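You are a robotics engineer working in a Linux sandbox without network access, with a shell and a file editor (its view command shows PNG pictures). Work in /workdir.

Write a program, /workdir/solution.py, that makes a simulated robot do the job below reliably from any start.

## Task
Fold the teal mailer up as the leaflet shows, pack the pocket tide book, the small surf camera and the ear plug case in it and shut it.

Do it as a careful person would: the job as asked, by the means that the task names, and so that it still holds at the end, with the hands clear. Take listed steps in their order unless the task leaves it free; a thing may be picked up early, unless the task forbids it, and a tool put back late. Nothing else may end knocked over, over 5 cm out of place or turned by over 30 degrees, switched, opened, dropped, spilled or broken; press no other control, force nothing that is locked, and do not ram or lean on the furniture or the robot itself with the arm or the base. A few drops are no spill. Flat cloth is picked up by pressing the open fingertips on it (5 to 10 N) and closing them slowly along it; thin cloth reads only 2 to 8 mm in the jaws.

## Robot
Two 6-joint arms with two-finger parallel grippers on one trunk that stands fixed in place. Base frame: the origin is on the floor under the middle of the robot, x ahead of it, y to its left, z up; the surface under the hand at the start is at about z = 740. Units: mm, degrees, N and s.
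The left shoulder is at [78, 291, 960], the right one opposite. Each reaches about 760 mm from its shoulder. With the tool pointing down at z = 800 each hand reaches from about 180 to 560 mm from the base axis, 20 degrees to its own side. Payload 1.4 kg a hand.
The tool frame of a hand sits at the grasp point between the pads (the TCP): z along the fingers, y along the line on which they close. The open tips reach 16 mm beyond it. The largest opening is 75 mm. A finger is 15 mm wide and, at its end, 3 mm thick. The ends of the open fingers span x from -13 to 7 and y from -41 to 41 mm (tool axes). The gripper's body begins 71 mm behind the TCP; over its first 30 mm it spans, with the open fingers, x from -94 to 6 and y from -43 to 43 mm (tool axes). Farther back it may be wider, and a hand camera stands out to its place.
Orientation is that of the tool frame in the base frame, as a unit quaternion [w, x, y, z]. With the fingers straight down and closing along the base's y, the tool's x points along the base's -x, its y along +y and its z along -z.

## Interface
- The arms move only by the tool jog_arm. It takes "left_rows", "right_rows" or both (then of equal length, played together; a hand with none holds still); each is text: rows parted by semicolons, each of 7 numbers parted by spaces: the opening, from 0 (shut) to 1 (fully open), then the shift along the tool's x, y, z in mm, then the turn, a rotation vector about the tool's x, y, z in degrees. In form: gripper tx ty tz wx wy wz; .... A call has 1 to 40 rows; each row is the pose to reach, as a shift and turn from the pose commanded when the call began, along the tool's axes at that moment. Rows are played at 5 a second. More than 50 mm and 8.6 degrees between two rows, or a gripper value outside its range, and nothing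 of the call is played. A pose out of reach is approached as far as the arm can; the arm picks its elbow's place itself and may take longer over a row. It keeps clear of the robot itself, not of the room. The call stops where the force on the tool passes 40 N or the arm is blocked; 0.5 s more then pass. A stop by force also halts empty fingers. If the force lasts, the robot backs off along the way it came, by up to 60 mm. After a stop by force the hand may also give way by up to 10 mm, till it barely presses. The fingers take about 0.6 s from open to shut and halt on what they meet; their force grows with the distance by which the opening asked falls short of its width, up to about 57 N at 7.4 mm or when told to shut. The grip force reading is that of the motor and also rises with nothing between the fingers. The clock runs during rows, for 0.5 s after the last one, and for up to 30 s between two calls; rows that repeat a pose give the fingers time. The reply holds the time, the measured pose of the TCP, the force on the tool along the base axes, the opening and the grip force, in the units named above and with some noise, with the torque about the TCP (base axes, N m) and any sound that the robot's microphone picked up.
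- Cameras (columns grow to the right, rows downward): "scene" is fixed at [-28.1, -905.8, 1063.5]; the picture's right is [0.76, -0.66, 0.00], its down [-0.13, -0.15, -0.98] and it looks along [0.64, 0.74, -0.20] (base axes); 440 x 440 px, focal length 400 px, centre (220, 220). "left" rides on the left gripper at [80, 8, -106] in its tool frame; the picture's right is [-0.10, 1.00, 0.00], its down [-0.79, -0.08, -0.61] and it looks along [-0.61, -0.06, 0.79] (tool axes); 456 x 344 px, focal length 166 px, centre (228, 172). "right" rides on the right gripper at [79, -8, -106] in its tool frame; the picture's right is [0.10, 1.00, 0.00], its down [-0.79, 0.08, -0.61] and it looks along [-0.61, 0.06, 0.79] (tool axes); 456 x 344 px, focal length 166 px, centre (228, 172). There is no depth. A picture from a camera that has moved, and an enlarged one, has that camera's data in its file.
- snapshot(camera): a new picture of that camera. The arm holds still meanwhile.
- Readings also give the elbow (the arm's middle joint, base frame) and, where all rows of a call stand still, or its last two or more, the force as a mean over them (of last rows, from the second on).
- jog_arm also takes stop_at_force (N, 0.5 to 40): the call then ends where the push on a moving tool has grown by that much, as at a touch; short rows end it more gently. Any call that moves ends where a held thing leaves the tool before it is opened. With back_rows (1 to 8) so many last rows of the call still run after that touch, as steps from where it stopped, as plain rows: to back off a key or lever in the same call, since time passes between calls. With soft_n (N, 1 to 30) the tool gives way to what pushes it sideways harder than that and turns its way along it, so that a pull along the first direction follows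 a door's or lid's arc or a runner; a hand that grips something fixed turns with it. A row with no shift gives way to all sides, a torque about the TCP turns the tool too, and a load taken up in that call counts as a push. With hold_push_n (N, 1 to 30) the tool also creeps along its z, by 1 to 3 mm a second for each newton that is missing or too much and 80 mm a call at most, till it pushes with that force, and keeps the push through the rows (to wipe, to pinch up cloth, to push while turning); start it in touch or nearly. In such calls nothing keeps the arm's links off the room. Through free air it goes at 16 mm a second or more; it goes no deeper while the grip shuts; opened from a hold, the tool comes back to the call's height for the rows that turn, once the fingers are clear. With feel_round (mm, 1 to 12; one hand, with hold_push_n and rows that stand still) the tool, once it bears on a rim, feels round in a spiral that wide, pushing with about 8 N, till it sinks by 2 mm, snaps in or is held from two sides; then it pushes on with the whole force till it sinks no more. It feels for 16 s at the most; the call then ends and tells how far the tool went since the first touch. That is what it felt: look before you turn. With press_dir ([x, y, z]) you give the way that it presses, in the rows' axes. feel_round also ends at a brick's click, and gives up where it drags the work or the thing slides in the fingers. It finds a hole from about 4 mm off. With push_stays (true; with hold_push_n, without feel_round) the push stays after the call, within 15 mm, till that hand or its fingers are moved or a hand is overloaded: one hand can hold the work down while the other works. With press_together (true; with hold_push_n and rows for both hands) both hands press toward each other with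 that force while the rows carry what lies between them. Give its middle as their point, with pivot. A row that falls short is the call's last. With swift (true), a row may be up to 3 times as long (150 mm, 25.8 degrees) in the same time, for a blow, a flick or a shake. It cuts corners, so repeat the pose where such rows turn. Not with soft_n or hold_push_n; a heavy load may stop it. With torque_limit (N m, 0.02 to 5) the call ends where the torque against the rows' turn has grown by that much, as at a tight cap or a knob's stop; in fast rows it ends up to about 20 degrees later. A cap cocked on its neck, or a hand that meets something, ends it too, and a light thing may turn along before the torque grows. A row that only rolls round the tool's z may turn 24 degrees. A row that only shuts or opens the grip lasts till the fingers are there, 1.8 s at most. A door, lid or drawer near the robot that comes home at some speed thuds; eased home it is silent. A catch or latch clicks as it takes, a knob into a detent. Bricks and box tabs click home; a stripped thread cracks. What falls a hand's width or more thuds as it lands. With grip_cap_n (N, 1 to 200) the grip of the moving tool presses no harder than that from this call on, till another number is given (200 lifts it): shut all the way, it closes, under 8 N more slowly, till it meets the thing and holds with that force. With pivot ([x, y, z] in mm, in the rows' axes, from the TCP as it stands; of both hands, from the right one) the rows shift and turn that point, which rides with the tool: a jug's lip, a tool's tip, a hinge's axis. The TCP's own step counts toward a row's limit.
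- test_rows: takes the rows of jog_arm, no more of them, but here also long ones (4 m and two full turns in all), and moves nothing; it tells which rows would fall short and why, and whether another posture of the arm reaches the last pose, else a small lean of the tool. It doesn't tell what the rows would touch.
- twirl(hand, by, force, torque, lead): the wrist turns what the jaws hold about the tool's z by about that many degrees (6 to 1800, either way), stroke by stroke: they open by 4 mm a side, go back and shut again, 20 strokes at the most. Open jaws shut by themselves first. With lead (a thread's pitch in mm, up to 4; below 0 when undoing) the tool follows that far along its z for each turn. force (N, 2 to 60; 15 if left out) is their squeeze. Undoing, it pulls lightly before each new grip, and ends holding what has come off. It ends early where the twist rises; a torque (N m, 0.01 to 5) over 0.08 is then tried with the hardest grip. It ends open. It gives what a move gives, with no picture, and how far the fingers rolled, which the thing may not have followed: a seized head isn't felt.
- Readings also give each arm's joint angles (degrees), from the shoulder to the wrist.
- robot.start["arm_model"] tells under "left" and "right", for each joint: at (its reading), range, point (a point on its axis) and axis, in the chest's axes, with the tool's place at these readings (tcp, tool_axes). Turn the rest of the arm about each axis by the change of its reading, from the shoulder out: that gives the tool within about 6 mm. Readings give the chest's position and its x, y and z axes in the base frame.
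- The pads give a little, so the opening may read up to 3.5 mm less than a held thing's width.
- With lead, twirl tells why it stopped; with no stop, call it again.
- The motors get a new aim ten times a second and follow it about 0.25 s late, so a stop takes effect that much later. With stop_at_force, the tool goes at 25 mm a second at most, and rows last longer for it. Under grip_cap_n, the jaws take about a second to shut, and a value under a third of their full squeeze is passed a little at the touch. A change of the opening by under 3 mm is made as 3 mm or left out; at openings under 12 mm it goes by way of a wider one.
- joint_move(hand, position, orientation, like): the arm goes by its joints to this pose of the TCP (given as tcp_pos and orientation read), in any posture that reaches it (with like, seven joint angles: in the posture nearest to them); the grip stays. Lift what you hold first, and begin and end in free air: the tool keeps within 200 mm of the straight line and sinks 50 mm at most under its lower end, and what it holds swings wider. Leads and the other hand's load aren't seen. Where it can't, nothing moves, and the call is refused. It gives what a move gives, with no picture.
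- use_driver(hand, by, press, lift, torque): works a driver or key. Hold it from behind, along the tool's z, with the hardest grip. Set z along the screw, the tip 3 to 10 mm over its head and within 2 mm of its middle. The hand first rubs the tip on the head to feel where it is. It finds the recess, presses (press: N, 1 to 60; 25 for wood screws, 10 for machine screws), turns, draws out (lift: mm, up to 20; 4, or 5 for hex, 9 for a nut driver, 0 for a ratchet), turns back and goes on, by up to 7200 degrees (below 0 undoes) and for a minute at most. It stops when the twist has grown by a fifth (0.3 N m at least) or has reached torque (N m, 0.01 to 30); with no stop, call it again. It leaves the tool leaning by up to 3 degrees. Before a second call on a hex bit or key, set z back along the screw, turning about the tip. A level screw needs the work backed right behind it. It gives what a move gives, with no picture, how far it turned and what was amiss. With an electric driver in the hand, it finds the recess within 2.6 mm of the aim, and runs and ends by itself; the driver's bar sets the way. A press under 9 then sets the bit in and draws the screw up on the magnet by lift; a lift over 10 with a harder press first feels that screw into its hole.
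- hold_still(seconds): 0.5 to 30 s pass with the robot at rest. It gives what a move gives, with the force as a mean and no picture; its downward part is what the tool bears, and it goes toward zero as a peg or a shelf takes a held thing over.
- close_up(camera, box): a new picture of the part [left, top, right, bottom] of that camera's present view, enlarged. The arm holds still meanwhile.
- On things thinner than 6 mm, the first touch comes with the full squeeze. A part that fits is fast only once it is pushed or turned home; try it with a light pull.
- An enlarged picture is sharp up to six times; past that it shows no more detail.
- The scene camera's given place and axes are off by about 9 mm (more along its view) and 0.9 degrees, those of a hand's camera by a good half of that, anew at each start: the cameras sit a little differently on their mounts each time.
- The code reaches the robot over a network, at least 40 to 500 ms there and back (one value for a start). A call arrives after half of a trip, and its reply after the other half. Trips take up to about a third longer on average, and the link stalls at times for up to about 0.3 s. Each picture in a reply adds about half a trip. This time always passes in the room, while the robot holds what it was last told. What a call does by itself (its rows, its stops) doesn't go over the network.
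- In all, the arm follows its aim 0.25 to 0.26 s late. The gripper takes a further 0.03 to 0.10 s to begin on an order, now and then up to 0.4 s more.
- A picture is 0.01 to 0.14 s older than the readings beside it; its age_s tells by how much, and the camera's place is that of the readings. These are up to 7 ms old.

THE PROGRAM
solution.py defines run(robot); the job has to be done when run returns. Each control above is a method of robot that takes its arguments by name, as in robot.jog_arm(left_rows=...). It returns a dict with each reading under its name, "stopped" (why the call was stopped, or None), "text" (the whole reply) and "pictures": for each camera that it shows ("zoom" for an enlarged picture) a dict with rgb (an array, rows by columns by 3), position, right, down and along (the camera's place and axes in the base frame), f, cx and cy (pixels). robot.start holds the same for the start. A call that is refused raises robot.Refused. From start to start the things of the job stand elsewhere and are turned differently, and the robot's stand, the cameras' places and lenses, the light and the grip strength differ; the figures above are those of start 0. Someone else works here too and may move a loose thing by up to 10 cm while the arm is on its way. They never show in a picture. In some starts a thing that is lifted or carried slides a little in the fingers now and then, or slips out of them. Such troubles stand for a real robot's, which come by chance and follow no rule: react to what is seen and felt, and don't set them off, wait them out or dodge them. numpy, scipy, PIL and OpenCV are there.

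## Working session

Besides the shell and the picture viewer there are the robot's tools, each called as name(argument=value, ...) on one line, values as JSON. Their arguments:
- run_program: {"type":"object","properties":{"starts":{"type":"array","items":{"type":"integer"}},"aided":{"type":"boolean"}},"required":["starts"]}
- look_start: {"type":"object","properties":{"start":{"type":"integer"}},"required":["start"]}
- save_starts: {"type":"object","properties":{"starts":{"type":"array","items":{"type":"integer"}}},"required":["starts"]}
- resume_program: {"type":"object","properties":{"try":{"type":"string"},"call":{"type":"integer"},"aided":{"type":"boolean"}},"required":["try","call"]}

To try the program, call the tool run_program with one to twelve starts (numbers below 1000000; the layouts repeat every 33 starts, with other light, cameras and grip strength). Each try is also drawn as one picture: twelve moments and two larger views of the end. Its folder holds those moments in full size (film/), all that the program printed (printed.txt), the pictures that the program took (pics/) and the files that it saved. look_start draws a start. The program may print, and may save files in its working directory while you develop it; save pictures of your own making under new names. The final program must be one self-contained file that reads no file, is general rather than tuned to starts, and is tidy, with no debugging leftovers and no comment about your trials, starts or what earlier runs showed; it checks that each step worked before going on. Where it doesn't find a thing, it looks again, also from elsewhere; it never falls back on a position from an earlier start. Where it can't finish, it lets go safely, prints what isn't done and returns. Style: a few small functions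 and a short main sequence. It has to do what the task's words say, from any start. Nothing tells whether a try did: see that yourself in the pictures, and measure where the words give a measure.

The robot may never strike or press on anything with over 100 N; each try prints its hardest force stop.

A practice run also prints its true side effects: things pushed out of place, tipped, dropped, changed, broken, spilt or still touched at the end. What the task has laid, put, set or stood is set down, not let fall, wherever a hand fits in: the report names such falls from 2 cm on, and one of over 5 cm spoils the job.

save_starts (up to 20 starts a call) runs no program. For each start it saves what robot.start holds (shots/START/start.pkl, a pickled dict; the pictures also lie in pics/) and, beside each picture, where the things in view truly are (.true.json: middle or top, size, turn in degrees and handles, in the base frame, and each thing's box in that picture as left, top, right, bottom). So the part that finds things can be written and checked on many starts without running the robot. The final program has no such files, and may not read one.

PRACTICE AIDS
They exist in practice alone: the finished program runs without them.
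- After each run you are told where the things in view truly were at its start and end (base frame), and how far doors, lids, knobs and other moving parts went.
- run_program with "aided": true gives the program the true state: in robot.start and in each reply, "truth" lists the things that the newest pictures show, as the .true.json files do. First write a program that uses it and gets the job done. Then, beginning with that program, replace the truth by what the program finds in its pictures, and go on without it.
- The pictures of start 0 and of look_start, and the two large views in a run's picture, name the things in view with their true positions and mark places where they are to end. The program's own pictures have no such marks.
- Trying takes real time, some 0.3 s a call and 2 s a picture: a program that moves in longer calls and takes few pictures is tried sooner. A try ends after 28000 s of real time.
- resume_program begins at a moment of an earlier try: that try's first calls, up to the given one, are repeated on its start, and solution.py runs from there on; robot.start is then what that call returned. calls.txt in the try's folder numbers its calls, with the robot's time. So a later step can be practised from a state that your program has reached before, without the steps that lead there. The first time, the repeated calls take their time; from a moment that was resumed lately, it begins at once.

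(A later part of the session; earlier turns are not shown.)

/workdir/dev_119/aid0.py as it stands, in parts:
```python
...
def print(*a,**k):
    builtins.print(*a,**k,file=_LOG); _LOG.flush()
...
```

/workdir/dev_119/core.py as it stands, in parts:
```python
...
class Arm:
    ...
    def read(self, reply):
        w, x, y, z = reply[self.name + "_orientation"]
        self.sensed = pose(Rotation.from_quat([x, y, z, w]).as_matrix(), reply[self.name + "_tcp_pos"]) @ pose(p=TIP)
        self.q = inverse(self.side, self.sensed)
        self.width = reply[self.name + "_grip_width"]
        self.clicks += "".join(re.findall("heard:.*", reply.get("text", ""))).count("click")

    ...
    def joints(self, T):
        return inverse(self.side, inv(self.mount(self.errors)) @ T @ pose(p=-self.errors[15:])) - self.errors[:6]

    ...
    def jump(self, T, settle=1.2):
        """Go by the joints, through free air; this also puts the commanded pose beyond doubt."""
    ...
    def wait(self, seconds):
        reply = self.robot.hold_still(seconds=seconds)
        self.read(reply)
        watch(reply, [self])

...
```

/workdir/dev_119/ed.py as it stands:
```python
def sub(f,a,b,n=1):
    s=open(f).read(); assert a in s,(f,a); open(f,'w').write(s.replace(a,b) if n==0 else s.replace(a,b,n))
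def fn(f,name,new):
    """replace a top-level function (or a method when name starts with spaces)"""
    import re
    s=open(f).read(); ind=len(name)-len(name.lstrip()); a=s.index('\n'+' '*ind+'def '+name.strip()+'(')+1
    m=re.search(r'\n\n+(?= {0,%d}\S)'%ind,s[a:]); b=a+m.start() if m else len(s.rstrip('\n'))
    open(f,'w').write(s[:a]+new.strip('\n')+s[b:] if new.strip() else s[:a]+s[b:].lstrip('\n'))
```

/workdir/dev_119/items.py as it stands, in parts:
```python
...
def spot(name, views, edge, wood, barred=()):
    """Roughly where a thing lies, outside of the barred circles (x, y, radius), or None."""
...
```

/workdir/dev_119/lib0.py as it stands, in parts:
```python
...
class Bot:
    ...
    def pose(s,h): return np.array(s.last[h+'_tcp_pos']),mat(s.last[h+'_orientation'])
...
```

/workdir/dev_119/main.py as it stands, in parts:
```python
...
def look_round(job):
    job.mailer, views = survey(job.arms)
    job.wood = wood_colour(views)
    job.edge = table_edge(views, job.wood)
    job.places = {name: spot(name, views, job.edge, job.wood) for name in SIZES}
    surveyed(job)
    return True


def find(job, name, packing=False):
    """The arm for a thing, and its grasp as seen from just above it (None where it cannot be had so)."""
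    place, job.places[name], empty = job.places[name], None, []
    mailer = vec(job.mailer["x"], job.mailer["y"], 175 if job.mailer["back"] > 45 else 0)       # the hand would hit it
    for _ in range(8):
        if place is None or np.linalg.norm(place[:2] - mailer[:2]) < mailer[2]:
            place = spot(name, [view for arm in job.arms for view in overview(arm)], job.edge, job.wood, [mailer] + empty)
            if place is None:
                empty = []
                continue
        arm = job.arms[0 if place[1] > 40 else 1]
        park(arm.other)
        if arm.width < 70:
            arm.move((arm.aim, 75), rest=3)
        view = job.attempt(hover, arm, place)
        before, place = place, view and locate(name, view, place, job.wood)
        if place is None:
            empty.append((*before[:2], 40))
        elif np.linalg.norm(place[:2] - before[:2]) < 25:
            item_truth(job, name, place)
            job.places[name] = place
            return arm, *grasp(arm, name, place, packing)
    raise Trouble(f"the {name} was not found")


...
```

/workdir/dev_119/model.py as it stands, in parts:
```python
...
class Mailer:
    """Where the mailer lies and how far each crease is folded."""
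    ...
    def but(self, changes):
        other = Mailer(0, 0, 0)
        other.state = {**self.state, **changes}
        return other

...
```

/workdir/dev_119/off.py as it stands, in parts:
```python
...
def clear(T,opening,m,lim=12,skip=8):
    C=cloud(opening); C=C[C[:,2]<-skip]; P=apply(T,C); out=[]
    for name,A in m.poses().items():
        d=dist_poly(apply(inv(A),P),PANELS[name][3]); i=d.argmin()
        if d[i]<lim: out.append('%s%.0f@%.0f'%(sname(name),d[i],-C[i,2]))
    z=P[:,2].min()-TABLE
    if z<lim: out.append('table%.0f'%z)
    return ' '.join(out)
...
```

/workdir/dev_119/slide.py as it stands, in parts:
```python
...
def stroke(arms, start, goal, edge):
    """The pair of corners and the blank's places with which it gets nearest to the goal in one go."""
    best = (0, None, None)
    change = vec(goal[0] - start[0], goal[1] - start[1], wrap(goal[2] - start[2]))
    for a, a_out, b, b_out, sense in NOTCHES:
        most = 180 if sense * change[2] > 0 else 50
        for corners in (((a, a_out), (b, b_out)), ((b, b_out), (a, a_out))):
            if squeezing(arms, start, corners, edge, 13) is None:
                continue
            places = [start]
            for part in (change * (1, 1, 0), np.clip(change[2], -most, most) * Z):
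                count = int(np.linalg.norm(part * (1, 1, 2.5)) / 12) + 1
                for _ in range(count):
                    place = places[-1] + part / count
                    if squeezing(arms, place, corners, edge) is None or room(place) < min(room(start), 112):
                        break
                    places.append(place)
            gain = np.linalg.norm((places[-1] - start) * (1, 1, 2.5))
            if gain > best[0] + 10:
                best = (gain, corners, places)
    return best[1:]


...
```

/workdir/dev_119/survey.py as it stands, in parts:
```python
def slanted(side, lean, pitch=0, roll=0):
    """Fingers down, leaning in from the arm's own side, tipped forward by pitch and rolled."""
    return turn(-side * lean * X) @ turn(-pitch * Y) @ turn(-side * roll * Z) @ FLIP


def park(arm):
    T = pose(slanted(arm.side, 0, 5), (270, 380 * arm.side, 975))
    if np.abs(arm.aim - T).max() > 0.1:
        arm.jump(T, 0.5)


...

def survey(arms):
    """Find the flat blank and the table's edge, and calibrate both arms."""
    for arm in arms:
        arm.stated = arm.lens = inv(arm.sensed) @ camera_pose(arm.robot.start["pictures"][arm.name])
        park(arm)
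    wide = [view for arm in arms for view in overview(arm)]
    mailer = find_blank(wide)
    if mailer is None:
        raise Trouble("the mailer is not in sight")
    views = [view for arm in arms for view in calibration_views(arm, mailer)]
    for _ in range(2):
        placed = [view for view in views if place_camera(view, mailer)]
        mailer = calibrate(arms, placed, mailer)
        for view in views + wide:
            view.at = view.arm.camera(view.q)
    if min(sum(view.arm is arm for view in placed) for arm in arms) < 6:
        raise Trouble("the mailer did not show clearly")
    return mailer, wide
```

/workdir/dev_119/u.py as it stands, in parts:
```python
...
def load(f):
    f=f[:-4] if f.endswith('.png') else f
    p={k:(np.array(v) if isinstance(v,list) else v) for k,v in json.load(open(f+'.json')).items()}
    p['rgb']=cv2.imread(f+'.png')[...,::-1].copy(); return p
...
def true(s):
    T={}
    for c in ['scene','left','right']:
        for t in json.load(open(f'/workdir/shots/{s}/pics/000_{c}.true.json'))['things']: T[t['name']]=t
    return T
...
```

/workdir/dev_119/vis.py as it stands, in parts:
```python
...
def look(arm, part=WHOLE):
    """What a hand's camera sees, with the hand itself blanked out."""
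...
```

```bash
cd /workdir/dev; cat ed.py; ls ../runs/120_start82; grep -n -E "TROUBLE|AGAIN|OK |located|spot|err|share|in box" ../runs/120_start82/log.txt | cut -c1-200 | tail -60
```

```text
def sub(f,a,b,n=1):
    s=open(f).read(); assert a in s,(f,a); open(f,'w').write(s.replace(a,b) if n==0 else s.replace(a,b,n))
def fn(f,name,new):
    """replace a top-level function (or a method when name starts with spaces)"""
    import re
    s=open(f).read(); ind=len(name)-len(name.lstrip()); a=s.index('\n'+' '*ind+'def '+name.strip()+'(')+1
    m=re.search(r'\n\n+(?= {0,%d}\S)'%ind,s[a:]); b=a+m.start() if m else len(s.rstrip('\n'))
    open(f,'w').write(s[:a]+new.strip('\n')+s[b:] if new.strip() else s[:a]+s[b:].lstrip('\n'))
calls.txt
data.pkl
film
film.png
log.txt
pics
printed.txt
solution.py
stage01.pkl
stage02.pkl
stage03.pkl
stage04.pkl
stage05.pkl
stage06.pkl
stage07.pkl
stage08.pkl
stage09.pkl
stage10.pkl
stage11.pkl
stage12.pkl
stage13.pkl
stage14.pkl
stage15.pkl
stage16.pkl
stage17.pkl
stage18.pkl
stage19.pkl
stage20.pkl
stage21.pkl
things.pkl
v000.png
v001.png
v002.png
v003.png
v004.png
v005.png
v006.png
v007.png
v008.png
v009.png
v010.png
v011.png
v012.png
v013.png
v014.png
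v015.png
v016.png
v017.png
v018.png
v019.png
v020.png
v021.png
v022.png
v023.png
v024.png
v025.png
v026.png
v027.png
v028.png
v029.png
v030.png
v031.png
v032.png
v033.png
v034.png
v035.png
v036.png
v037.png
v038.png
v039.png
v040.png
v041.png
v042.png
v043.png
v044.png
v045.png
v046.png
v047.png
v048.png
v049.png
v050.png
v051.png
v052.png
v053.png
v054.png
v055.png
v056.png
v057.png
v058.png
v059.png
v060.png
v061.png
v062.png
v063.png
v064.png
v065.png
v066.png
v067.png
v068.png
v069.png
v070.png
v071.png
v072.png
v073.png
v074.png
v075.png
v076.png
v077.png
v078.png
v079.png
v080.png
v081.png
v082.png
v083.png
v084.png
v085.png
v086.png
v087.png
v088.png
v089.png
v090.png
v091.png
v092.png
v093.png
v094.png
v095.png
v096.png
v097.png
v098.png
v099.png
v100.png
v101.png
v102.png
v103.png
v104.png
v105.png
v106.png
v107.png
v108.png
195: see (477 37 -9) err(2 -3 0)
207:AGAIN placing the blank
213: see (477 37 -9) err(2 -3 0)
230: see (475 38 -9) err(2 -2 -0)
247: see (474 39 -9) err(2 -2 -0)
264: see (476 41 -2) err(2 -2 0)
265:OK placing the blank t750
289: see (478 39 -2) err(-0 -1 -0) fr22/21
290:OK loosening the front wall t818
317: see (477 38 -3) err(2 -1 1) ba87/87
318:OK raising the back wall t907
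341: see (479 64 3) err(-1 -0 0) fr84/83 ba80/81
342:OK raising the front wall t982
355: see (429 102 -90) err(2 -4 -0)
356:OK turning the mailer t1025
399: see (433 101 -92) err(1 -2 0) Lfe92/90 Lbe93/92 fr85/83 ba87/87
400:OK folding the left ears t1157
442: see (433 101 -92) err(2 -1 0) Rfe92/92 Rbe91/91 fr85/84 ba88/87
443:OK folding the right ears t1294
467: see (434 101 -92) err(2 -3 0) Lo0/32 ba86/85
468:OK folding the left outer wall t1367
491: see (434 101 -92) err(2 -2 0) Ro0/33 ba86/85
492:OK folding the right outer wall t1430
522: see (438 97 -90) err(0 -3 0) Ro90/88 Rt86/51 Ri94/42 ba88/87
523:OK folding the right inner wall t1507
553: see (444 98 -91) err(-0 -4 -0) Lo90/89 Lt90/40 Li89/82 ba88/89
554:OK folding the left inner wall t1587
558:  located book [  0.7 503.7 561.7 180.5]
559:  err [-2.6  1.7] 0
577: see (445 98 -91) err(-1 -3 -0)
582:  share book 0.68 v80
583:OK packing the book t1658
587:  located case [  0.8 406.1 561.4  90.5]
588:  err [-3.2  0.4] -65
606: see (449 98 -92) err(-1 -4 -0)
611:  share case 0.74 v84
612:OK packing the case t1726
616:  located camera [   0.6  460.2 -379.5   33.8]
617:  err [2.9 1.7] 2
623:TROUBLE facing the camera was not between the jaws
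624:AGAIN packing the camera
641: see (449 98 -92) err(-1 -3 0)
646:  share camera 0.02 v88
655:  spot camera 0.79
658:  located camera [   0.7  378.8 -438.5   32.5]
659:  err [ 2.3 -0.7] 0
678: see (449 97 -92) err(-0 -2 0)
683:  share camera 0.89 v98
684:  in box [  5.1 -40.8  11. ] 179.0 0
685:  in box [26.5 29.4 12. ] -64.0 0
686:  in box [-25.2  22.7  15. ] -93.0 0
687:OK packing the camera t1898
711: see (448 96 -92) err(1 -4 -0) li1/3 tu77/75
712:OK folding the tuck flap t1968
739: see (448 96 -92) err(0 -4 0) li-1/-0 tu77/75 Rw88/86
740:OK folding the lid's right wing t2039
768: see (450 98 -93) err(-0 -3 0) li-1/-0 tu76/74 Lw92/91
769:OK folding the lid's left wing t2116
802: see (447 100 -92) err(2 -1 -0) li91/116 tu88/86
803:OK shutting the lid t2223
```

```bash
cd /workdir/dev; sed -n 1,265p ../runs/120_start82/log.txt | grep -v '^\.' | cut -c1-200
```

```text
sight [-3.4 -0.6 -0.8] [ 0.1  1.5 -0.1 -1.5]
sight [-6.4 -2.2  6.8] [-0.1  1.   0.1 -1. ]
calibration 18 [-0.8  0.7 -1.   2.6  2.3  1.1  0.2  0.7 -2.3 -0.1 -0.2  0.  -0.  -0.2 -0.   4.8 -0.6 -6.7] [ 1.4 -0.6  0.9 -2.7 -1.   1.  -0.2 -0.7  1.6  0.4  0.1  0.1  0.1  0.4  0.   1.8  0.7 -4.3] [
calibration 18 [-0.8  0.6 -1.   2.7  2.4  1.1  0.2  0.6 -2.7 -0.1 -0.2  0.  -0.  -0.2 -0.   4.9 -0.7 -6.6] [ 1.4 -0.6  0.9 -2.7 -1.   1.  -0.2 -0.6  1.6  0.4  0.1  0.1  0.1  0.4  0.   1.8  0.7 -4.3] [
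  spot book 0.65
  spot case 0.88
  spot camera 0.80
edge 316 wood [192.1 139.9  86.4] spots [ -9.8 -34.1] [-5.2 -2.9] [-9.3 -0.8]
OK finding the mailer t137
OK setting the camera aside t137
  located case [  0.7 500.3 365.9  50.6]
  err [-0.9 -1.9] 66
OK setting the case aside t181
  located book [  0.8 614.5 339.2 -47.6]
  located book [  0.5 615.3 340.6 -47.3]
  err [1.5 1.5] 1
OK setting the book aside t217
 see (475 128 -150) err(3 -2 -0)
stroke [ 477.9  126.  -150.1] [ 473.    67.  -100.1]
  touch left -3.0 3.2
  touch right -3.0 6.6
 see (457 79 -112) err(3 -2 -0)
stroke [ 460.4   76.6 -112. ] [473.  67.  -0.]
  touch left -3.0 2.6
  touch right -3.0 5.8
TROUBLE bring_blank stopped in row 7 (right hand): the force on the tool passed its limit at 40 N (the readings are from after the stop); the commanded pose is now the measured one
AGAIN placing the blank
 see (450 56 -32) err(3 -1 -0)
 see (450 56 -32) err(2 -0 -0)
stroke [451.9  55.3 -32.1] [473.  67.   0.]
  touch left -3.0 4.8
  touch right -3.0 4.3
 see (471 45 -14) err(2 -2 0)
stroke [472.5  43.2 -13.6] [468.   39.2   0. ]
  touch left -3.0 4.8
  touch right -3.0 3.4
 see (477 37 -9) err(2 -3 0)
stroke [479.3  34.5  -8.8] [468.   39.2  -4.4]
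  touch left -3.0 5.1
  touch right -3.0 3.6
 see (477 37 -9) err(2 -2 0)
stroke [479.2  34.8  -8.7] [468.   39.2  -4.4]
  touch left -3.0 5.1
  touch right -3.0 3.6
 see (477 37 -9) err(2 -3 0)
stroke [478.8  34.7  -8.8] [468.   39.2  -4.4]
  touch left -3.0 4.9
  touch right -3.0 3.8
 see (477 37 -9) err(2 -3 0)
stroke [478.9  34.6  -8.8] [468.   39.2  -4.4]
  touch left -3.0 5.1
  touch right -3.0 3.6
AGAIN placing the blank
 see (477 37 -9) err(2 -3 0)
stroke [478.8  34.6  -8.8] [468.   39.2  -4.4]
  touch left -3.0 5.0
  touch right -3.0 3.5
 see (475 38 -9) err(2 -2 -0)
stroke [477.2  35.9  -8.9] [468.   39.2  -4.5]
  touch left -3.0 5.1
  touch right -3.0 3.7
 see (474 39 -9) err(2 -2 -0)
stroke [475.9  36.9  -9. ] [468.   39.2   0. ]
  touch left -3.0 7.2
  touch right -3.0 3.5
 see (476 41 -2) err(2 -2 0)
OK placing the blank t750
```

```bash
cd /workdir/dev; cat > t35.py <<'E'
import glob,re,numpy as np
for d in sorted(glob.glob('/workdir/runs/1[0-2]*_start*')+glob.glob('/workdir/runs/09*_start*')):
    try: L=open(d+'/log.txt').read().split('\n')
    except: continue
    last=None; stage=''
    for l in L:
        m=re.match(r' see \((-?\d+) (-?\d+) (-?\d+)\)',l)
        if l.startswith('OK'): stage=l
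        if m:
            p=np.array(list(map(float,m.groups())))
            if last is not None and np.linalg.norm((p-last)[:2])>35 and 'aside' not in stage and 'front wall t' not in stage: print(d[14:],stage,last,p)
            last=p
E
python3 t35.py; python3 - <<'E'
import json,glob
for f in sorted(glob.glob('/workdir/shots/*/pics/*scene*.true.json'))[:40:4]:
    t=json.load(open(f)); t=t['things'] if isinstance(t,dict) else t
    for x in t:
        if 'leaf' in x['name']: print(f.split('/')[3],{k:x[k] for k in x if k!='box'})
E
```

```text
092_start33 OK raising the back wall t538 [470.  43.   7.] [460.  82.  13.]
092_start33 OK folding the left outer wall t1059 [434.  96. -92.] [426. 134. -82.]
092_start33 OK folding the left outer wall t1059 [426. 134. -82.] [431.  98. -90.]
092_start33 OK folding the left inner wall t1300 [431.  98. -90.] [391.  84. -75.]
092_start33 OK folding the right inner wall t1432 [391.  84. -75.] [428.  95. -91.]
092_start33 OK folding the lid's left wing t1897 [430.  93. -96.] [387.  98. -95.]
092_start49 OK raising the back wall t417 [481.  54.  -1.] [477.  98.  10.]
092_start49 OK folding the lid's left wing t1769 [437.  95. -91.] [386.  98. -89.]
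092_start49 OK folding the lid's left wing t1769 [428.  96. -91.] [455.  45. -86.]
092_start55 OK folding the left inner wall t1004 [450.  91. -96.] [344. 138. -80.]
092_start55 OK folding the left inner wall t1004 [392. 138. -75.] [456. 142. -78.]
105_start21 OK folding the lid's left wing t1518 [445.  86. -92.] [265. 363.  -1.]
111_start30 OK folding the left outer wall t917 [458.  94. -90.] [509.  57. -49.]
111_start30 OK folding the left outer wall t917 [509.  57. -49.] [457.  70. -63.]
111_start67 OK packing the case t1279 [449. 101. -92.] [ 269.   -0. -162.]
114_start30 OK folding the left inner wall t1019 [442.  98. -94.] [527. 249. -96.]
114_start30 OK folding the left inner wall t1019 [527. 249. -96.] [435.  96. -90.]
114_start30 OK folding the left inner wall t1019 [435.  96. -90.] [ 536.  245. -104.]
114_start30 OK folding the left inner wall t1019 [ 536.  245. -104.] [451.  96. -89.]
114_start30 OK folding the left inner wall t1019 [459.  98. -87.] [492. 112. -85.]
115_start37 OK raising the back wall t461 [478.  32.   6.] [468.  72.  16.]
```

```bash
cd /workdir/dev; ls ../shots | head -50 | tr '\n' ' '; ls ../shots/0 ../shots/0/pics; python3 - <<'E'
import json,glob
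f=sorted(glob.glob('/workdir/shots/0/**/*.true.json',recursive=True))
print(f)
for g in f:
    t=json.load(open(g)); t=t['things'] if isinstance(t,dict) else t
    print([x['name'] for x in t if 'teal' not in x['name']])
E
cat t29.py; cat off.py | head -80
```

```text
0 1 10 11 12 13 14 15 16 17 18 19 2 20 21 22 23 24 25 26 27 28 29 3 30 31 32 4 5 6 7 8 9 ../shots/0:
pics
start.pkl

../shots/0/pics:
000_left.json
000_left.png
000_left.true.json
000_right.json
000_right.png
000_right.true.json
000_scene.json
000_scene.png
000_scene.true.json
['/workdir/shots/0/pics/000_left.true.json', '/workdir/shots/0/pics/000_right.true.json', '/workdir/shots/0/pics/000_scene.true.json']
['pocket tide book', 'small surf camera', 'ear plug case']
['pocket tide book', 'small surf camera', 'ear plug case']
['pocket tide book', 'small surf camera', 'ear plug case']
from off import *
L=[(666,-300,-110),(662,-266,-115),(586,-389,-123),(645,-439,-102),(717,-240,-107),(696,-321,-96),(626,-488,-94),(747,-201,-97)]
def board(l):
    F=on_table(l[0],l[1],l[2]+90); u,v=np.meshgrid(np.linspace(0,1,40),np.linspace(-210,210,60))
    return apply(F,np.c_[-96.5+193*u.ravel(),v.ravel(),265*u.ravel()])
B=[board(l) for l in L]
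rob,(l,r)=dry(); Arm.jump=lambda self,T,s=0: Arm.plan(self,[T],0); Arm.wait=lambda *a:None; Arm.follow=lambda self,*w,**k: Arm.plan(self,w,0)
def rep(name):
    out=[]
    for arm,T,o in rob.log:
        if arm is r:
            w=apply(T,-TIP-(44,0,166.3)); d=[np.linalg.norm(b-w,axis=1).min()-105 for b in B]; h=[np.linalg.norm(b[:,None]-apply(T,HULL),axis=2).min() for b in B]
            out.append((min(d),int(np.argmin(d)),min(h),T[:3,3].round()))
    o=min(out,key=lambda x:x[0]); print(name,'wrist %.0f (L%d) hull %.0f'%(o[0],o[1],min(x[2] for x in out)),o[3]); rob.log.clear()
def t(name,f,*a):
    try: f(*a)
    except Exception as e: print(name,'ERR',e)
    rep(name)
A=Station(Mailer(410,90,0)); S=Station(Mailer(437,93,-90)); S2=Station(Mailer(450,90,-90))
t('overview',overview,r)
t('break',break_front,l,r,A); t('back',fold_back,l,r,A,0); t('front',fold_front,r,l,A,13)
t('ear-',fold_ear,r,S,-1,151); t('ear+',fold_ear,r,S,1,159); t('erect+',erect,r,S,1); t('erect+8',erect,r,S.shifted(16*X),1); t('erect-',erect,r,S,-1)
t('side',raise_side,r,S); t('roll',roll_wall,r,S2); t('tuck',fold_tuck,r,S2,138); t('wing',fold_wing,r,S2,156)
t('view',lambda:(r.jump(side_point(r,Mailer(450,90,-90))),r.jump(raised(side_point(r,Mailer(450,90,-90)),80))))
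t('shut',shut_lid,r,S2,0,75)
for lean,pitch,roll,shift in ((50, 0, 85, (20, 20, 130)), (65, 15, 0, (-50, 90, 100)),(15, 0, 100, (0, 40, 140))):
    t('cal',r.jump,pose(slanted(-1,lean,pitch,roll),vec(470,-40,740)+vec(*shift)*(1,-1,1)))
for x,y in ((452,97),(452,78),(470,80),(440,120)):
    rob.log.clear(); fold_tuck(r,Station(Mailer(x,y,-92)),138); print(x,y,*[r.joints(T).round() for _,T,_ in rob.log[:3]+rob.log[12:13]])
"""offline helpers: fake arms, clearance of hand vs mailer, drawing"""
import sys
src=''.join(open('/workdir/dev/'+f).read() for f in ('core.py','model.py','vis.py','survey.py','fold.py','slide.py','items.py','lid.py'))
exec(src)
np.set_printoptions(precision=1, suppress=True, linewidth=200)
def note(*a): pass
def watch(*a): pass
class FakeRobot:
    start={s+k:v for s,y in (('left',150),('right',-150)) for k,v in (('_orientation',[0,0,1,0]),('_tcp_pos',[300,y,950]),('_grip_width',75))}
def fake(): return both_arms(FakeRobot())
def hand_parts(opening):
    parts=[]
    prof=[(0,-5,2.5),(30,-32,8),(45,-46,14),(60,-68,20),(78,-92,26)]
    for s in (1,-1):
        for (z0,x0,t0),(z1,x1,t1) in zip(prof,prof[1:]):
            parts.append(np.array([(x,s*(opening/2+y),-z) for z,xx,t in ((z0,x0,t0),(z1,x1,t1)) for x in (4.5,xx) for y in (0,min(t,max(43-opening/2,5+t/3)))]))
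    parts.append(np.array([(x,y,-z) for z in (80,190) for x in (4,-96) for y in (-43,43)],float))
    parts.append(np.array([(x,y,-z) for z in (105,150) for x in (4,100) for y in (-25,25)],float))
    return parts
def cloud(opening):
    out=[];lab=[]
    for i,p in enumerate(hand_parts(opening)):
        n=9 if i<8 else 15
        g=np.linspace(0,1,n); a,b,c=[v.ravel()[:,None] for v in np.meshgrid(g,g,g,indexing='ij')]
        keep=((a%1==0)|(b%1==0)|(c%1==0)).ravel()
        P=p.reshape(2,2,2,3); q=0
        for u in (0,1):
            for v in (0,1):
                for w in (0,1): q=q+P[u,v,w]*(a if u else 1-a)*(b if v else 1-b)*(c if w else 1-c)
        out.append(q[keep])
    return np.concatenate(out)
def dist_poly(P,shape):
    s=shape[:,:2]; e=np.roll(s,-1,0)-s; d=P[:,None,:2]-s
    cr=e[:,0]*d[...,1]-e[:,1]*d[...,0]; ins=np.all(cr>=0,1)|np.all(cr<=0,1)
    t=np.clip((d*e).sum(-1)/(e*e).sum(-1),0,1); dd=np.linalg.norm(d-t[...,None]*e,axis=-1).min(1)
    return np.hypot(np.where(ins,0,dd),P[:,2]-1.4)-1.4
def sname(n): return n[:2] if isinstance(n,str) else ('R' if n[1]>0 else 'L')+''.join(w[0] for w in n[0].split())
def clear(T,opening,m,lim=12,skip=8):
    C=cloud(opening); C=C[C[:,2]<-skip]; P=apply(T,C); out=[]
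    for name,A in m.poses().items():
        d=dist_poly(apply(inv(A),P),PANELS[name][3]); i=d.argmin()
        if d[i]<lim: out.append('%s%.0f@%.0f'%(sname(name),d[i],-C[i,2]))
    z=P[:,2].min()-TABLE
    if z<lim: out.append('table%.0f'%z)
    return ' '.join(out)
def draw(path,scenes,scale=0.9):
    rows=[]
    for m,hands in scenes:
        c=m.frame[:3,3]+(0,0,80); ims=[]
        for ax in (np.array([[0,-1,0],[-1,0,0]]),np.array([[0,-1,0],[0,0,-1]]),np.array([[1,0,0],[0,0,-1]])):
            im=np.full((400,500,3),255,np.uint8); f=lambda p:np.round(((p-c)@ax.T)*scale+(250,230 if ax[1,2] else 200)).astype(np.int32)
            for s in m.shapes().values(): cv2.polylines(im,[f(s)],True,(140,140,0),1,cv2.LINE_AA)
            for T,o in hands:
                for p in hand_parts(o): cv2.polylines(im,[cv2.convexHull(f(apply(T,p)))],True,(0,0,200),1,cv2.LINE_AA)
            ims.append(im)
        rows.append(np.hstack(ims))
    cv2.imwrite(path,np.vstack(rows))
class Dry:
    """records way points instead of moving"""
    def __init__(self): self.start=FakeRobot.start; self.log=[]
    def hold_still(self,**k): return {}
def dry():
    rob=Dry(); arms=both_arms(rob)
    def plan(self,way,speed):
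        for p in way:
            T,o,f=(tuple(p)+(None,None))[:3] if isinstance(p,tuple) else (p,None,None)
            self.opening=self.opening if o is None else o; T=self.within(T); self.aim=T; self.q=self.joints(T); rob.log.append((self,T,self.opening))
        return []
    Arm.plan=plan; Arm.jump=lambda self,T: plan(self,[T],0)
    globals()['play']=lambda *a,**k: {}; globals()['look']=lambda *a: None
    return rob,arms
def report(rob,m,skip=(),lim=8):
    for arm,T,o in rob.log:
        c=' '.join(w for w in clear(T,o,m,lim).split() if not any(w.startswith(k) and not w[len(k)].isalpha() for k in skip))
        if c or not arm.reaches(T): print(arm.name[0],(T[:3,3]-m.frame[:3,3]).round(),o,c,'' if arm.reaches(T) else 'UNREACH')
    rob.log.clear()
```

View /workdir/runs/120_start82/film.png

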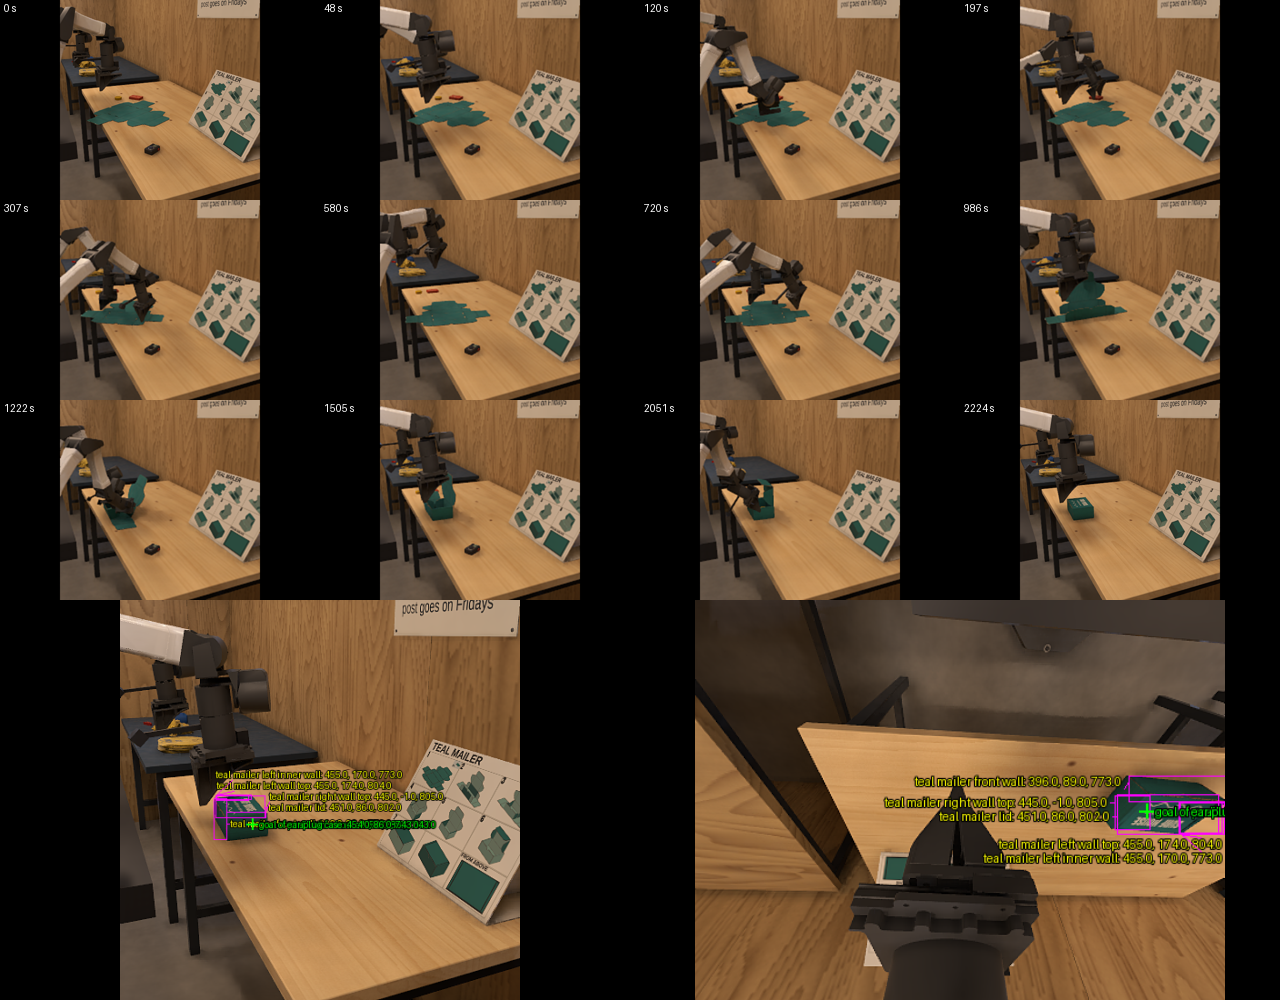

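```bash
cd /workdir/dev; python3 - <<'E'
from ed import *
fn('survey.py','overview','''
def overview(arm, tries=0):
    """Three pictures that show all of the table on the arm's side; each further try looks from elsewhere."""
    views, y = [], (310, 255, 350)[tries % 3] * arm.side
    for pitch, x, z in ((-12, 290, 920), (20, 440, 1000)):
        arm.jump(pose(slanted(arm.side, 0, pitch), (x, y, z)))
        views.append(look(arm))
    park(arm)
    arm.wait(0.7)
    return views + [look(arm)]
''')
sub('survey.py','def survey(arms):','def survey(arms, tries):')
sub('survey.py','for view in overview(arm)]','for view in overview(arm, tries)]')
sub('main.py','survey(job.arms)','survey(job.arms, job.tries)')
sub('main.py','''    for _ in range(8):
        if place is None or np.linalg.norm(place[:2] - mailer[:2]) < mailer[2]:
            place = spot(name, [view for arm in job.arms for view in overview(arm)], job.edge, job.wood, [mailer] + empty)
''','''    for tries in range(8):
        if place is None or np.linalg.norm(place[:2] - mailer[:2]) < mailer[2]:
            views = [view for arm in job.arms for view in overview(arm, tries // 2)]
            place = spot(name, views, job.edge, job.wood, [mailer] + empty)
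''')
sub('slide.py','best = (0, None, None)','best = (10, None, None)')
E
cat > t36.py <<'E'
s=open('t29.py').read().split("t('overview'")[0]; exec(s)
for k in range(3):
    t('overview%d'%k,overview,r,k)
    for a in (l,r):
        rob.log.clear(); overview(a,k); print([ (a.joints(T).round(), clear(T,75,Mailer(440,100,-90).but({'front':90,'back':90}),40)) for _,T,_ in rob.log[:2]])
    rob.log.clear()
E
python3 t36.py
```

```text
overview0 wrist 202 (L2) hull 207 [ 290. -310.  920.]
[(array([ -2.,  14., 103.,  76.,  90.,  -2.]), ''), (array([-2., 15., 80., 66., 89., -1.]), '')]
[(array([ -2.,  14., 103.,  76.,  90.,  -2.]), ''), (array([-2., 15., 80., 66., 89., -1.]), '')]
overview1 wrist 226 (L2) hull 231 [ 290. -255.  920.]
[(array([  8.,  14., 102.,  76.,  88.,   8.]), ''), (array([ 7., 15., 79., 66., 92.,  7.]), '')]
[(array([  8.,  14., 102.,  76.,  88.,   8.]), ''), (array([ 7., 15., 79., 66., 92.,  7.]), '')]
overview2 wrist 184 (L2) hull 189 [ 290. -350.  920.]
[(array([ -9.,  14., 102.,  76.,  92.,  -9.]), ''), (array([-8., 15., 79., 66., 87., -7.]), '')]
[(array([ -9.,  14., 102.,  76.,  92.,  -9.]), ''), (array([-8., 15., 79., 66., 87., -7.]), '')]
```

```bash
cd /workdir/dev; for f in core model vis survey fold slide items lid main; do awk -v f=$f 'length>128{print f":"NR":"length": "$0}' $f.py; done; python3 -c "import pyflakes; print('pyflakes')"; python3 -c "import black"; python3 -c "import pycodestyle"; python3 -V
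```

```text
core:184:131:             count = int(np.ceil(max(travel / (speed / 5), twist / (speed / 12), (twist + 1.4 * np.linalg.norm(force - F)) / 5, 1)))
vis:90:129:     normals *= np.sign(np.sum(normals * (pixels - within), 1))[:, None] / (np.linalg.norm(normals, axis=1, keepdims=True) + 1e-9)
vis:94:131:     before, beyond = depth(eye, np.concatenate(rim(mailer, np.array([face - RIM_OUT, face + 5 * RIM_OUT]))), mailer).reshape(2, -1)
vis:102:132:     peak = np.maximum(step - 0.7 * step[np.arange(len(best)), best, None], 0) * (np.abs(offsets - offsets[best, None]) <= width / 2)
vis:120:133:         fit = least_squares(lambda x: misses(view, mailer, traced, view.at @ small(x)), np.zeros(6), loss="cauchy", f_scale=span / 6)
vis:196:138:             mailer = max((mailer.but({name: angle}) for angle in (mailer[name], *range(0, 91, 15))), key=lambda m: cover(views, m) // 500)
vis:244:140:     fit = least_squares(misfit, np.r_[mailer["x"], mailer["y"], mailer["yaw"], arms[0].errors, arms[1].errors], loss="soft_l1", f_scale=1.5)
survey:32:133:     return pose(turn(24 * arm.side * Z) @ slanted(arm.side, 70, 0, 90), (mailer["x"] - 5, mailer["y"] + 190 * arm.side, TABLE + 130))
survey:38:130:     poses = [pose(slanted(arm.side, lean, pitch, roll), middle + vec(*shift) * (1, arm.side, 1)) for lean, pitch, roll, shift in (
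fold:34:154:     note('  touch', arm.name, force[2], '%.1f' % (apply(arm.at, [(x, y * (opening / 2 + 2), 0) for x in (-5, 4.5) for y in (1, -1)])[:, 2].min() - TABLE))
fold:63:130:     arm.move(*[(station.hand(arm, (x, arm.side * crease, BOARD / 2) + radius * ray(arm.side, angle), lean) @ pose(p=-arm.bearing),
fold:227:140:         for end in ((-1, 1), (1, -1))[tries % 2] if tries > 1 and arm.side < 0 else ():      # an ear is in the way where its wall leans out
slide:19:132:     poses = [upright(arm, apply(on_table(*place), (*(corner + gap * vec(*out)), 1.5))) for arm, (corner, out) in zip(arms, corners)]
items:29:156:     score = disc * np.clip((ring - 0.45) / 0.2, 0, 1) * (x > edge) * (y > -620) * np.interp(np.hypot(x - 60, np.abs(y) - 300), (600, 720, 721), (1, 0.2, 0))
items:135:139:         return station.frame @ gripping(arm, vec(*place, BOARD + z + width / 2 * np.sin(np.radians(abs(lean)))), 0, pitch, arm.side * lean)
lid:70:131:         front = HINGE + 104.7 * forward_by(lid) + 43 * forward_by(lid + tuck) + 2 * forward_by(lid + tuck - 90) + 15 * arm.side * Y
lid:73:143:         return station.frame @ pose(turn(-pitch * Y) @ slanted(arm.side, 20, 0, 90), front + opening / 2 * across), opening, station.way(force)
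lid:77:136:             arm.move(pinching(angle, 116, angle - 15, 0, 2.9 * forward_by(angle + 90) - (2 - angle / 50) * forward_by(angle)), speed=50)
lid:87:137:     arm.move(*[pinching(lid, angle, max(lid - behind, pitch), clear, force * forward_by(192)) for angle, behind, pitch, clear, force in (
main:56:172:             note("TROUBLE", getattr(action, "__name__", ""), trouble if isinstance(trouble, (Trouble, self.robot.Refused)) else __import__("traceback").format_exc()[-600:])
main:299:152:     for what, step, arms in (("ears", fold_ears, (left, right)), ("outer wall", raise_outer, (left, right)), ("inner wall", roll_inner, (right, left))):
Python 3.13.15Traceback (most recent call last):
  File "<string>", line 1, in <module>
    import pyflakes; print('pyflakes')
    ^^^^^^^^^^^^^^^
ModuleNotFoundError: No module named 'pyflakes'
Traceback (most recent call last):
  File "<string>", line 1, in <module>
    import black
ModuleNotFoundError: No module named 'black'
Traceback (most recent call last):
  File "<string>", line 1, in <module>
    import pycodestyle
ModuleNotFoundError: No module named 'pycodestyle'
```

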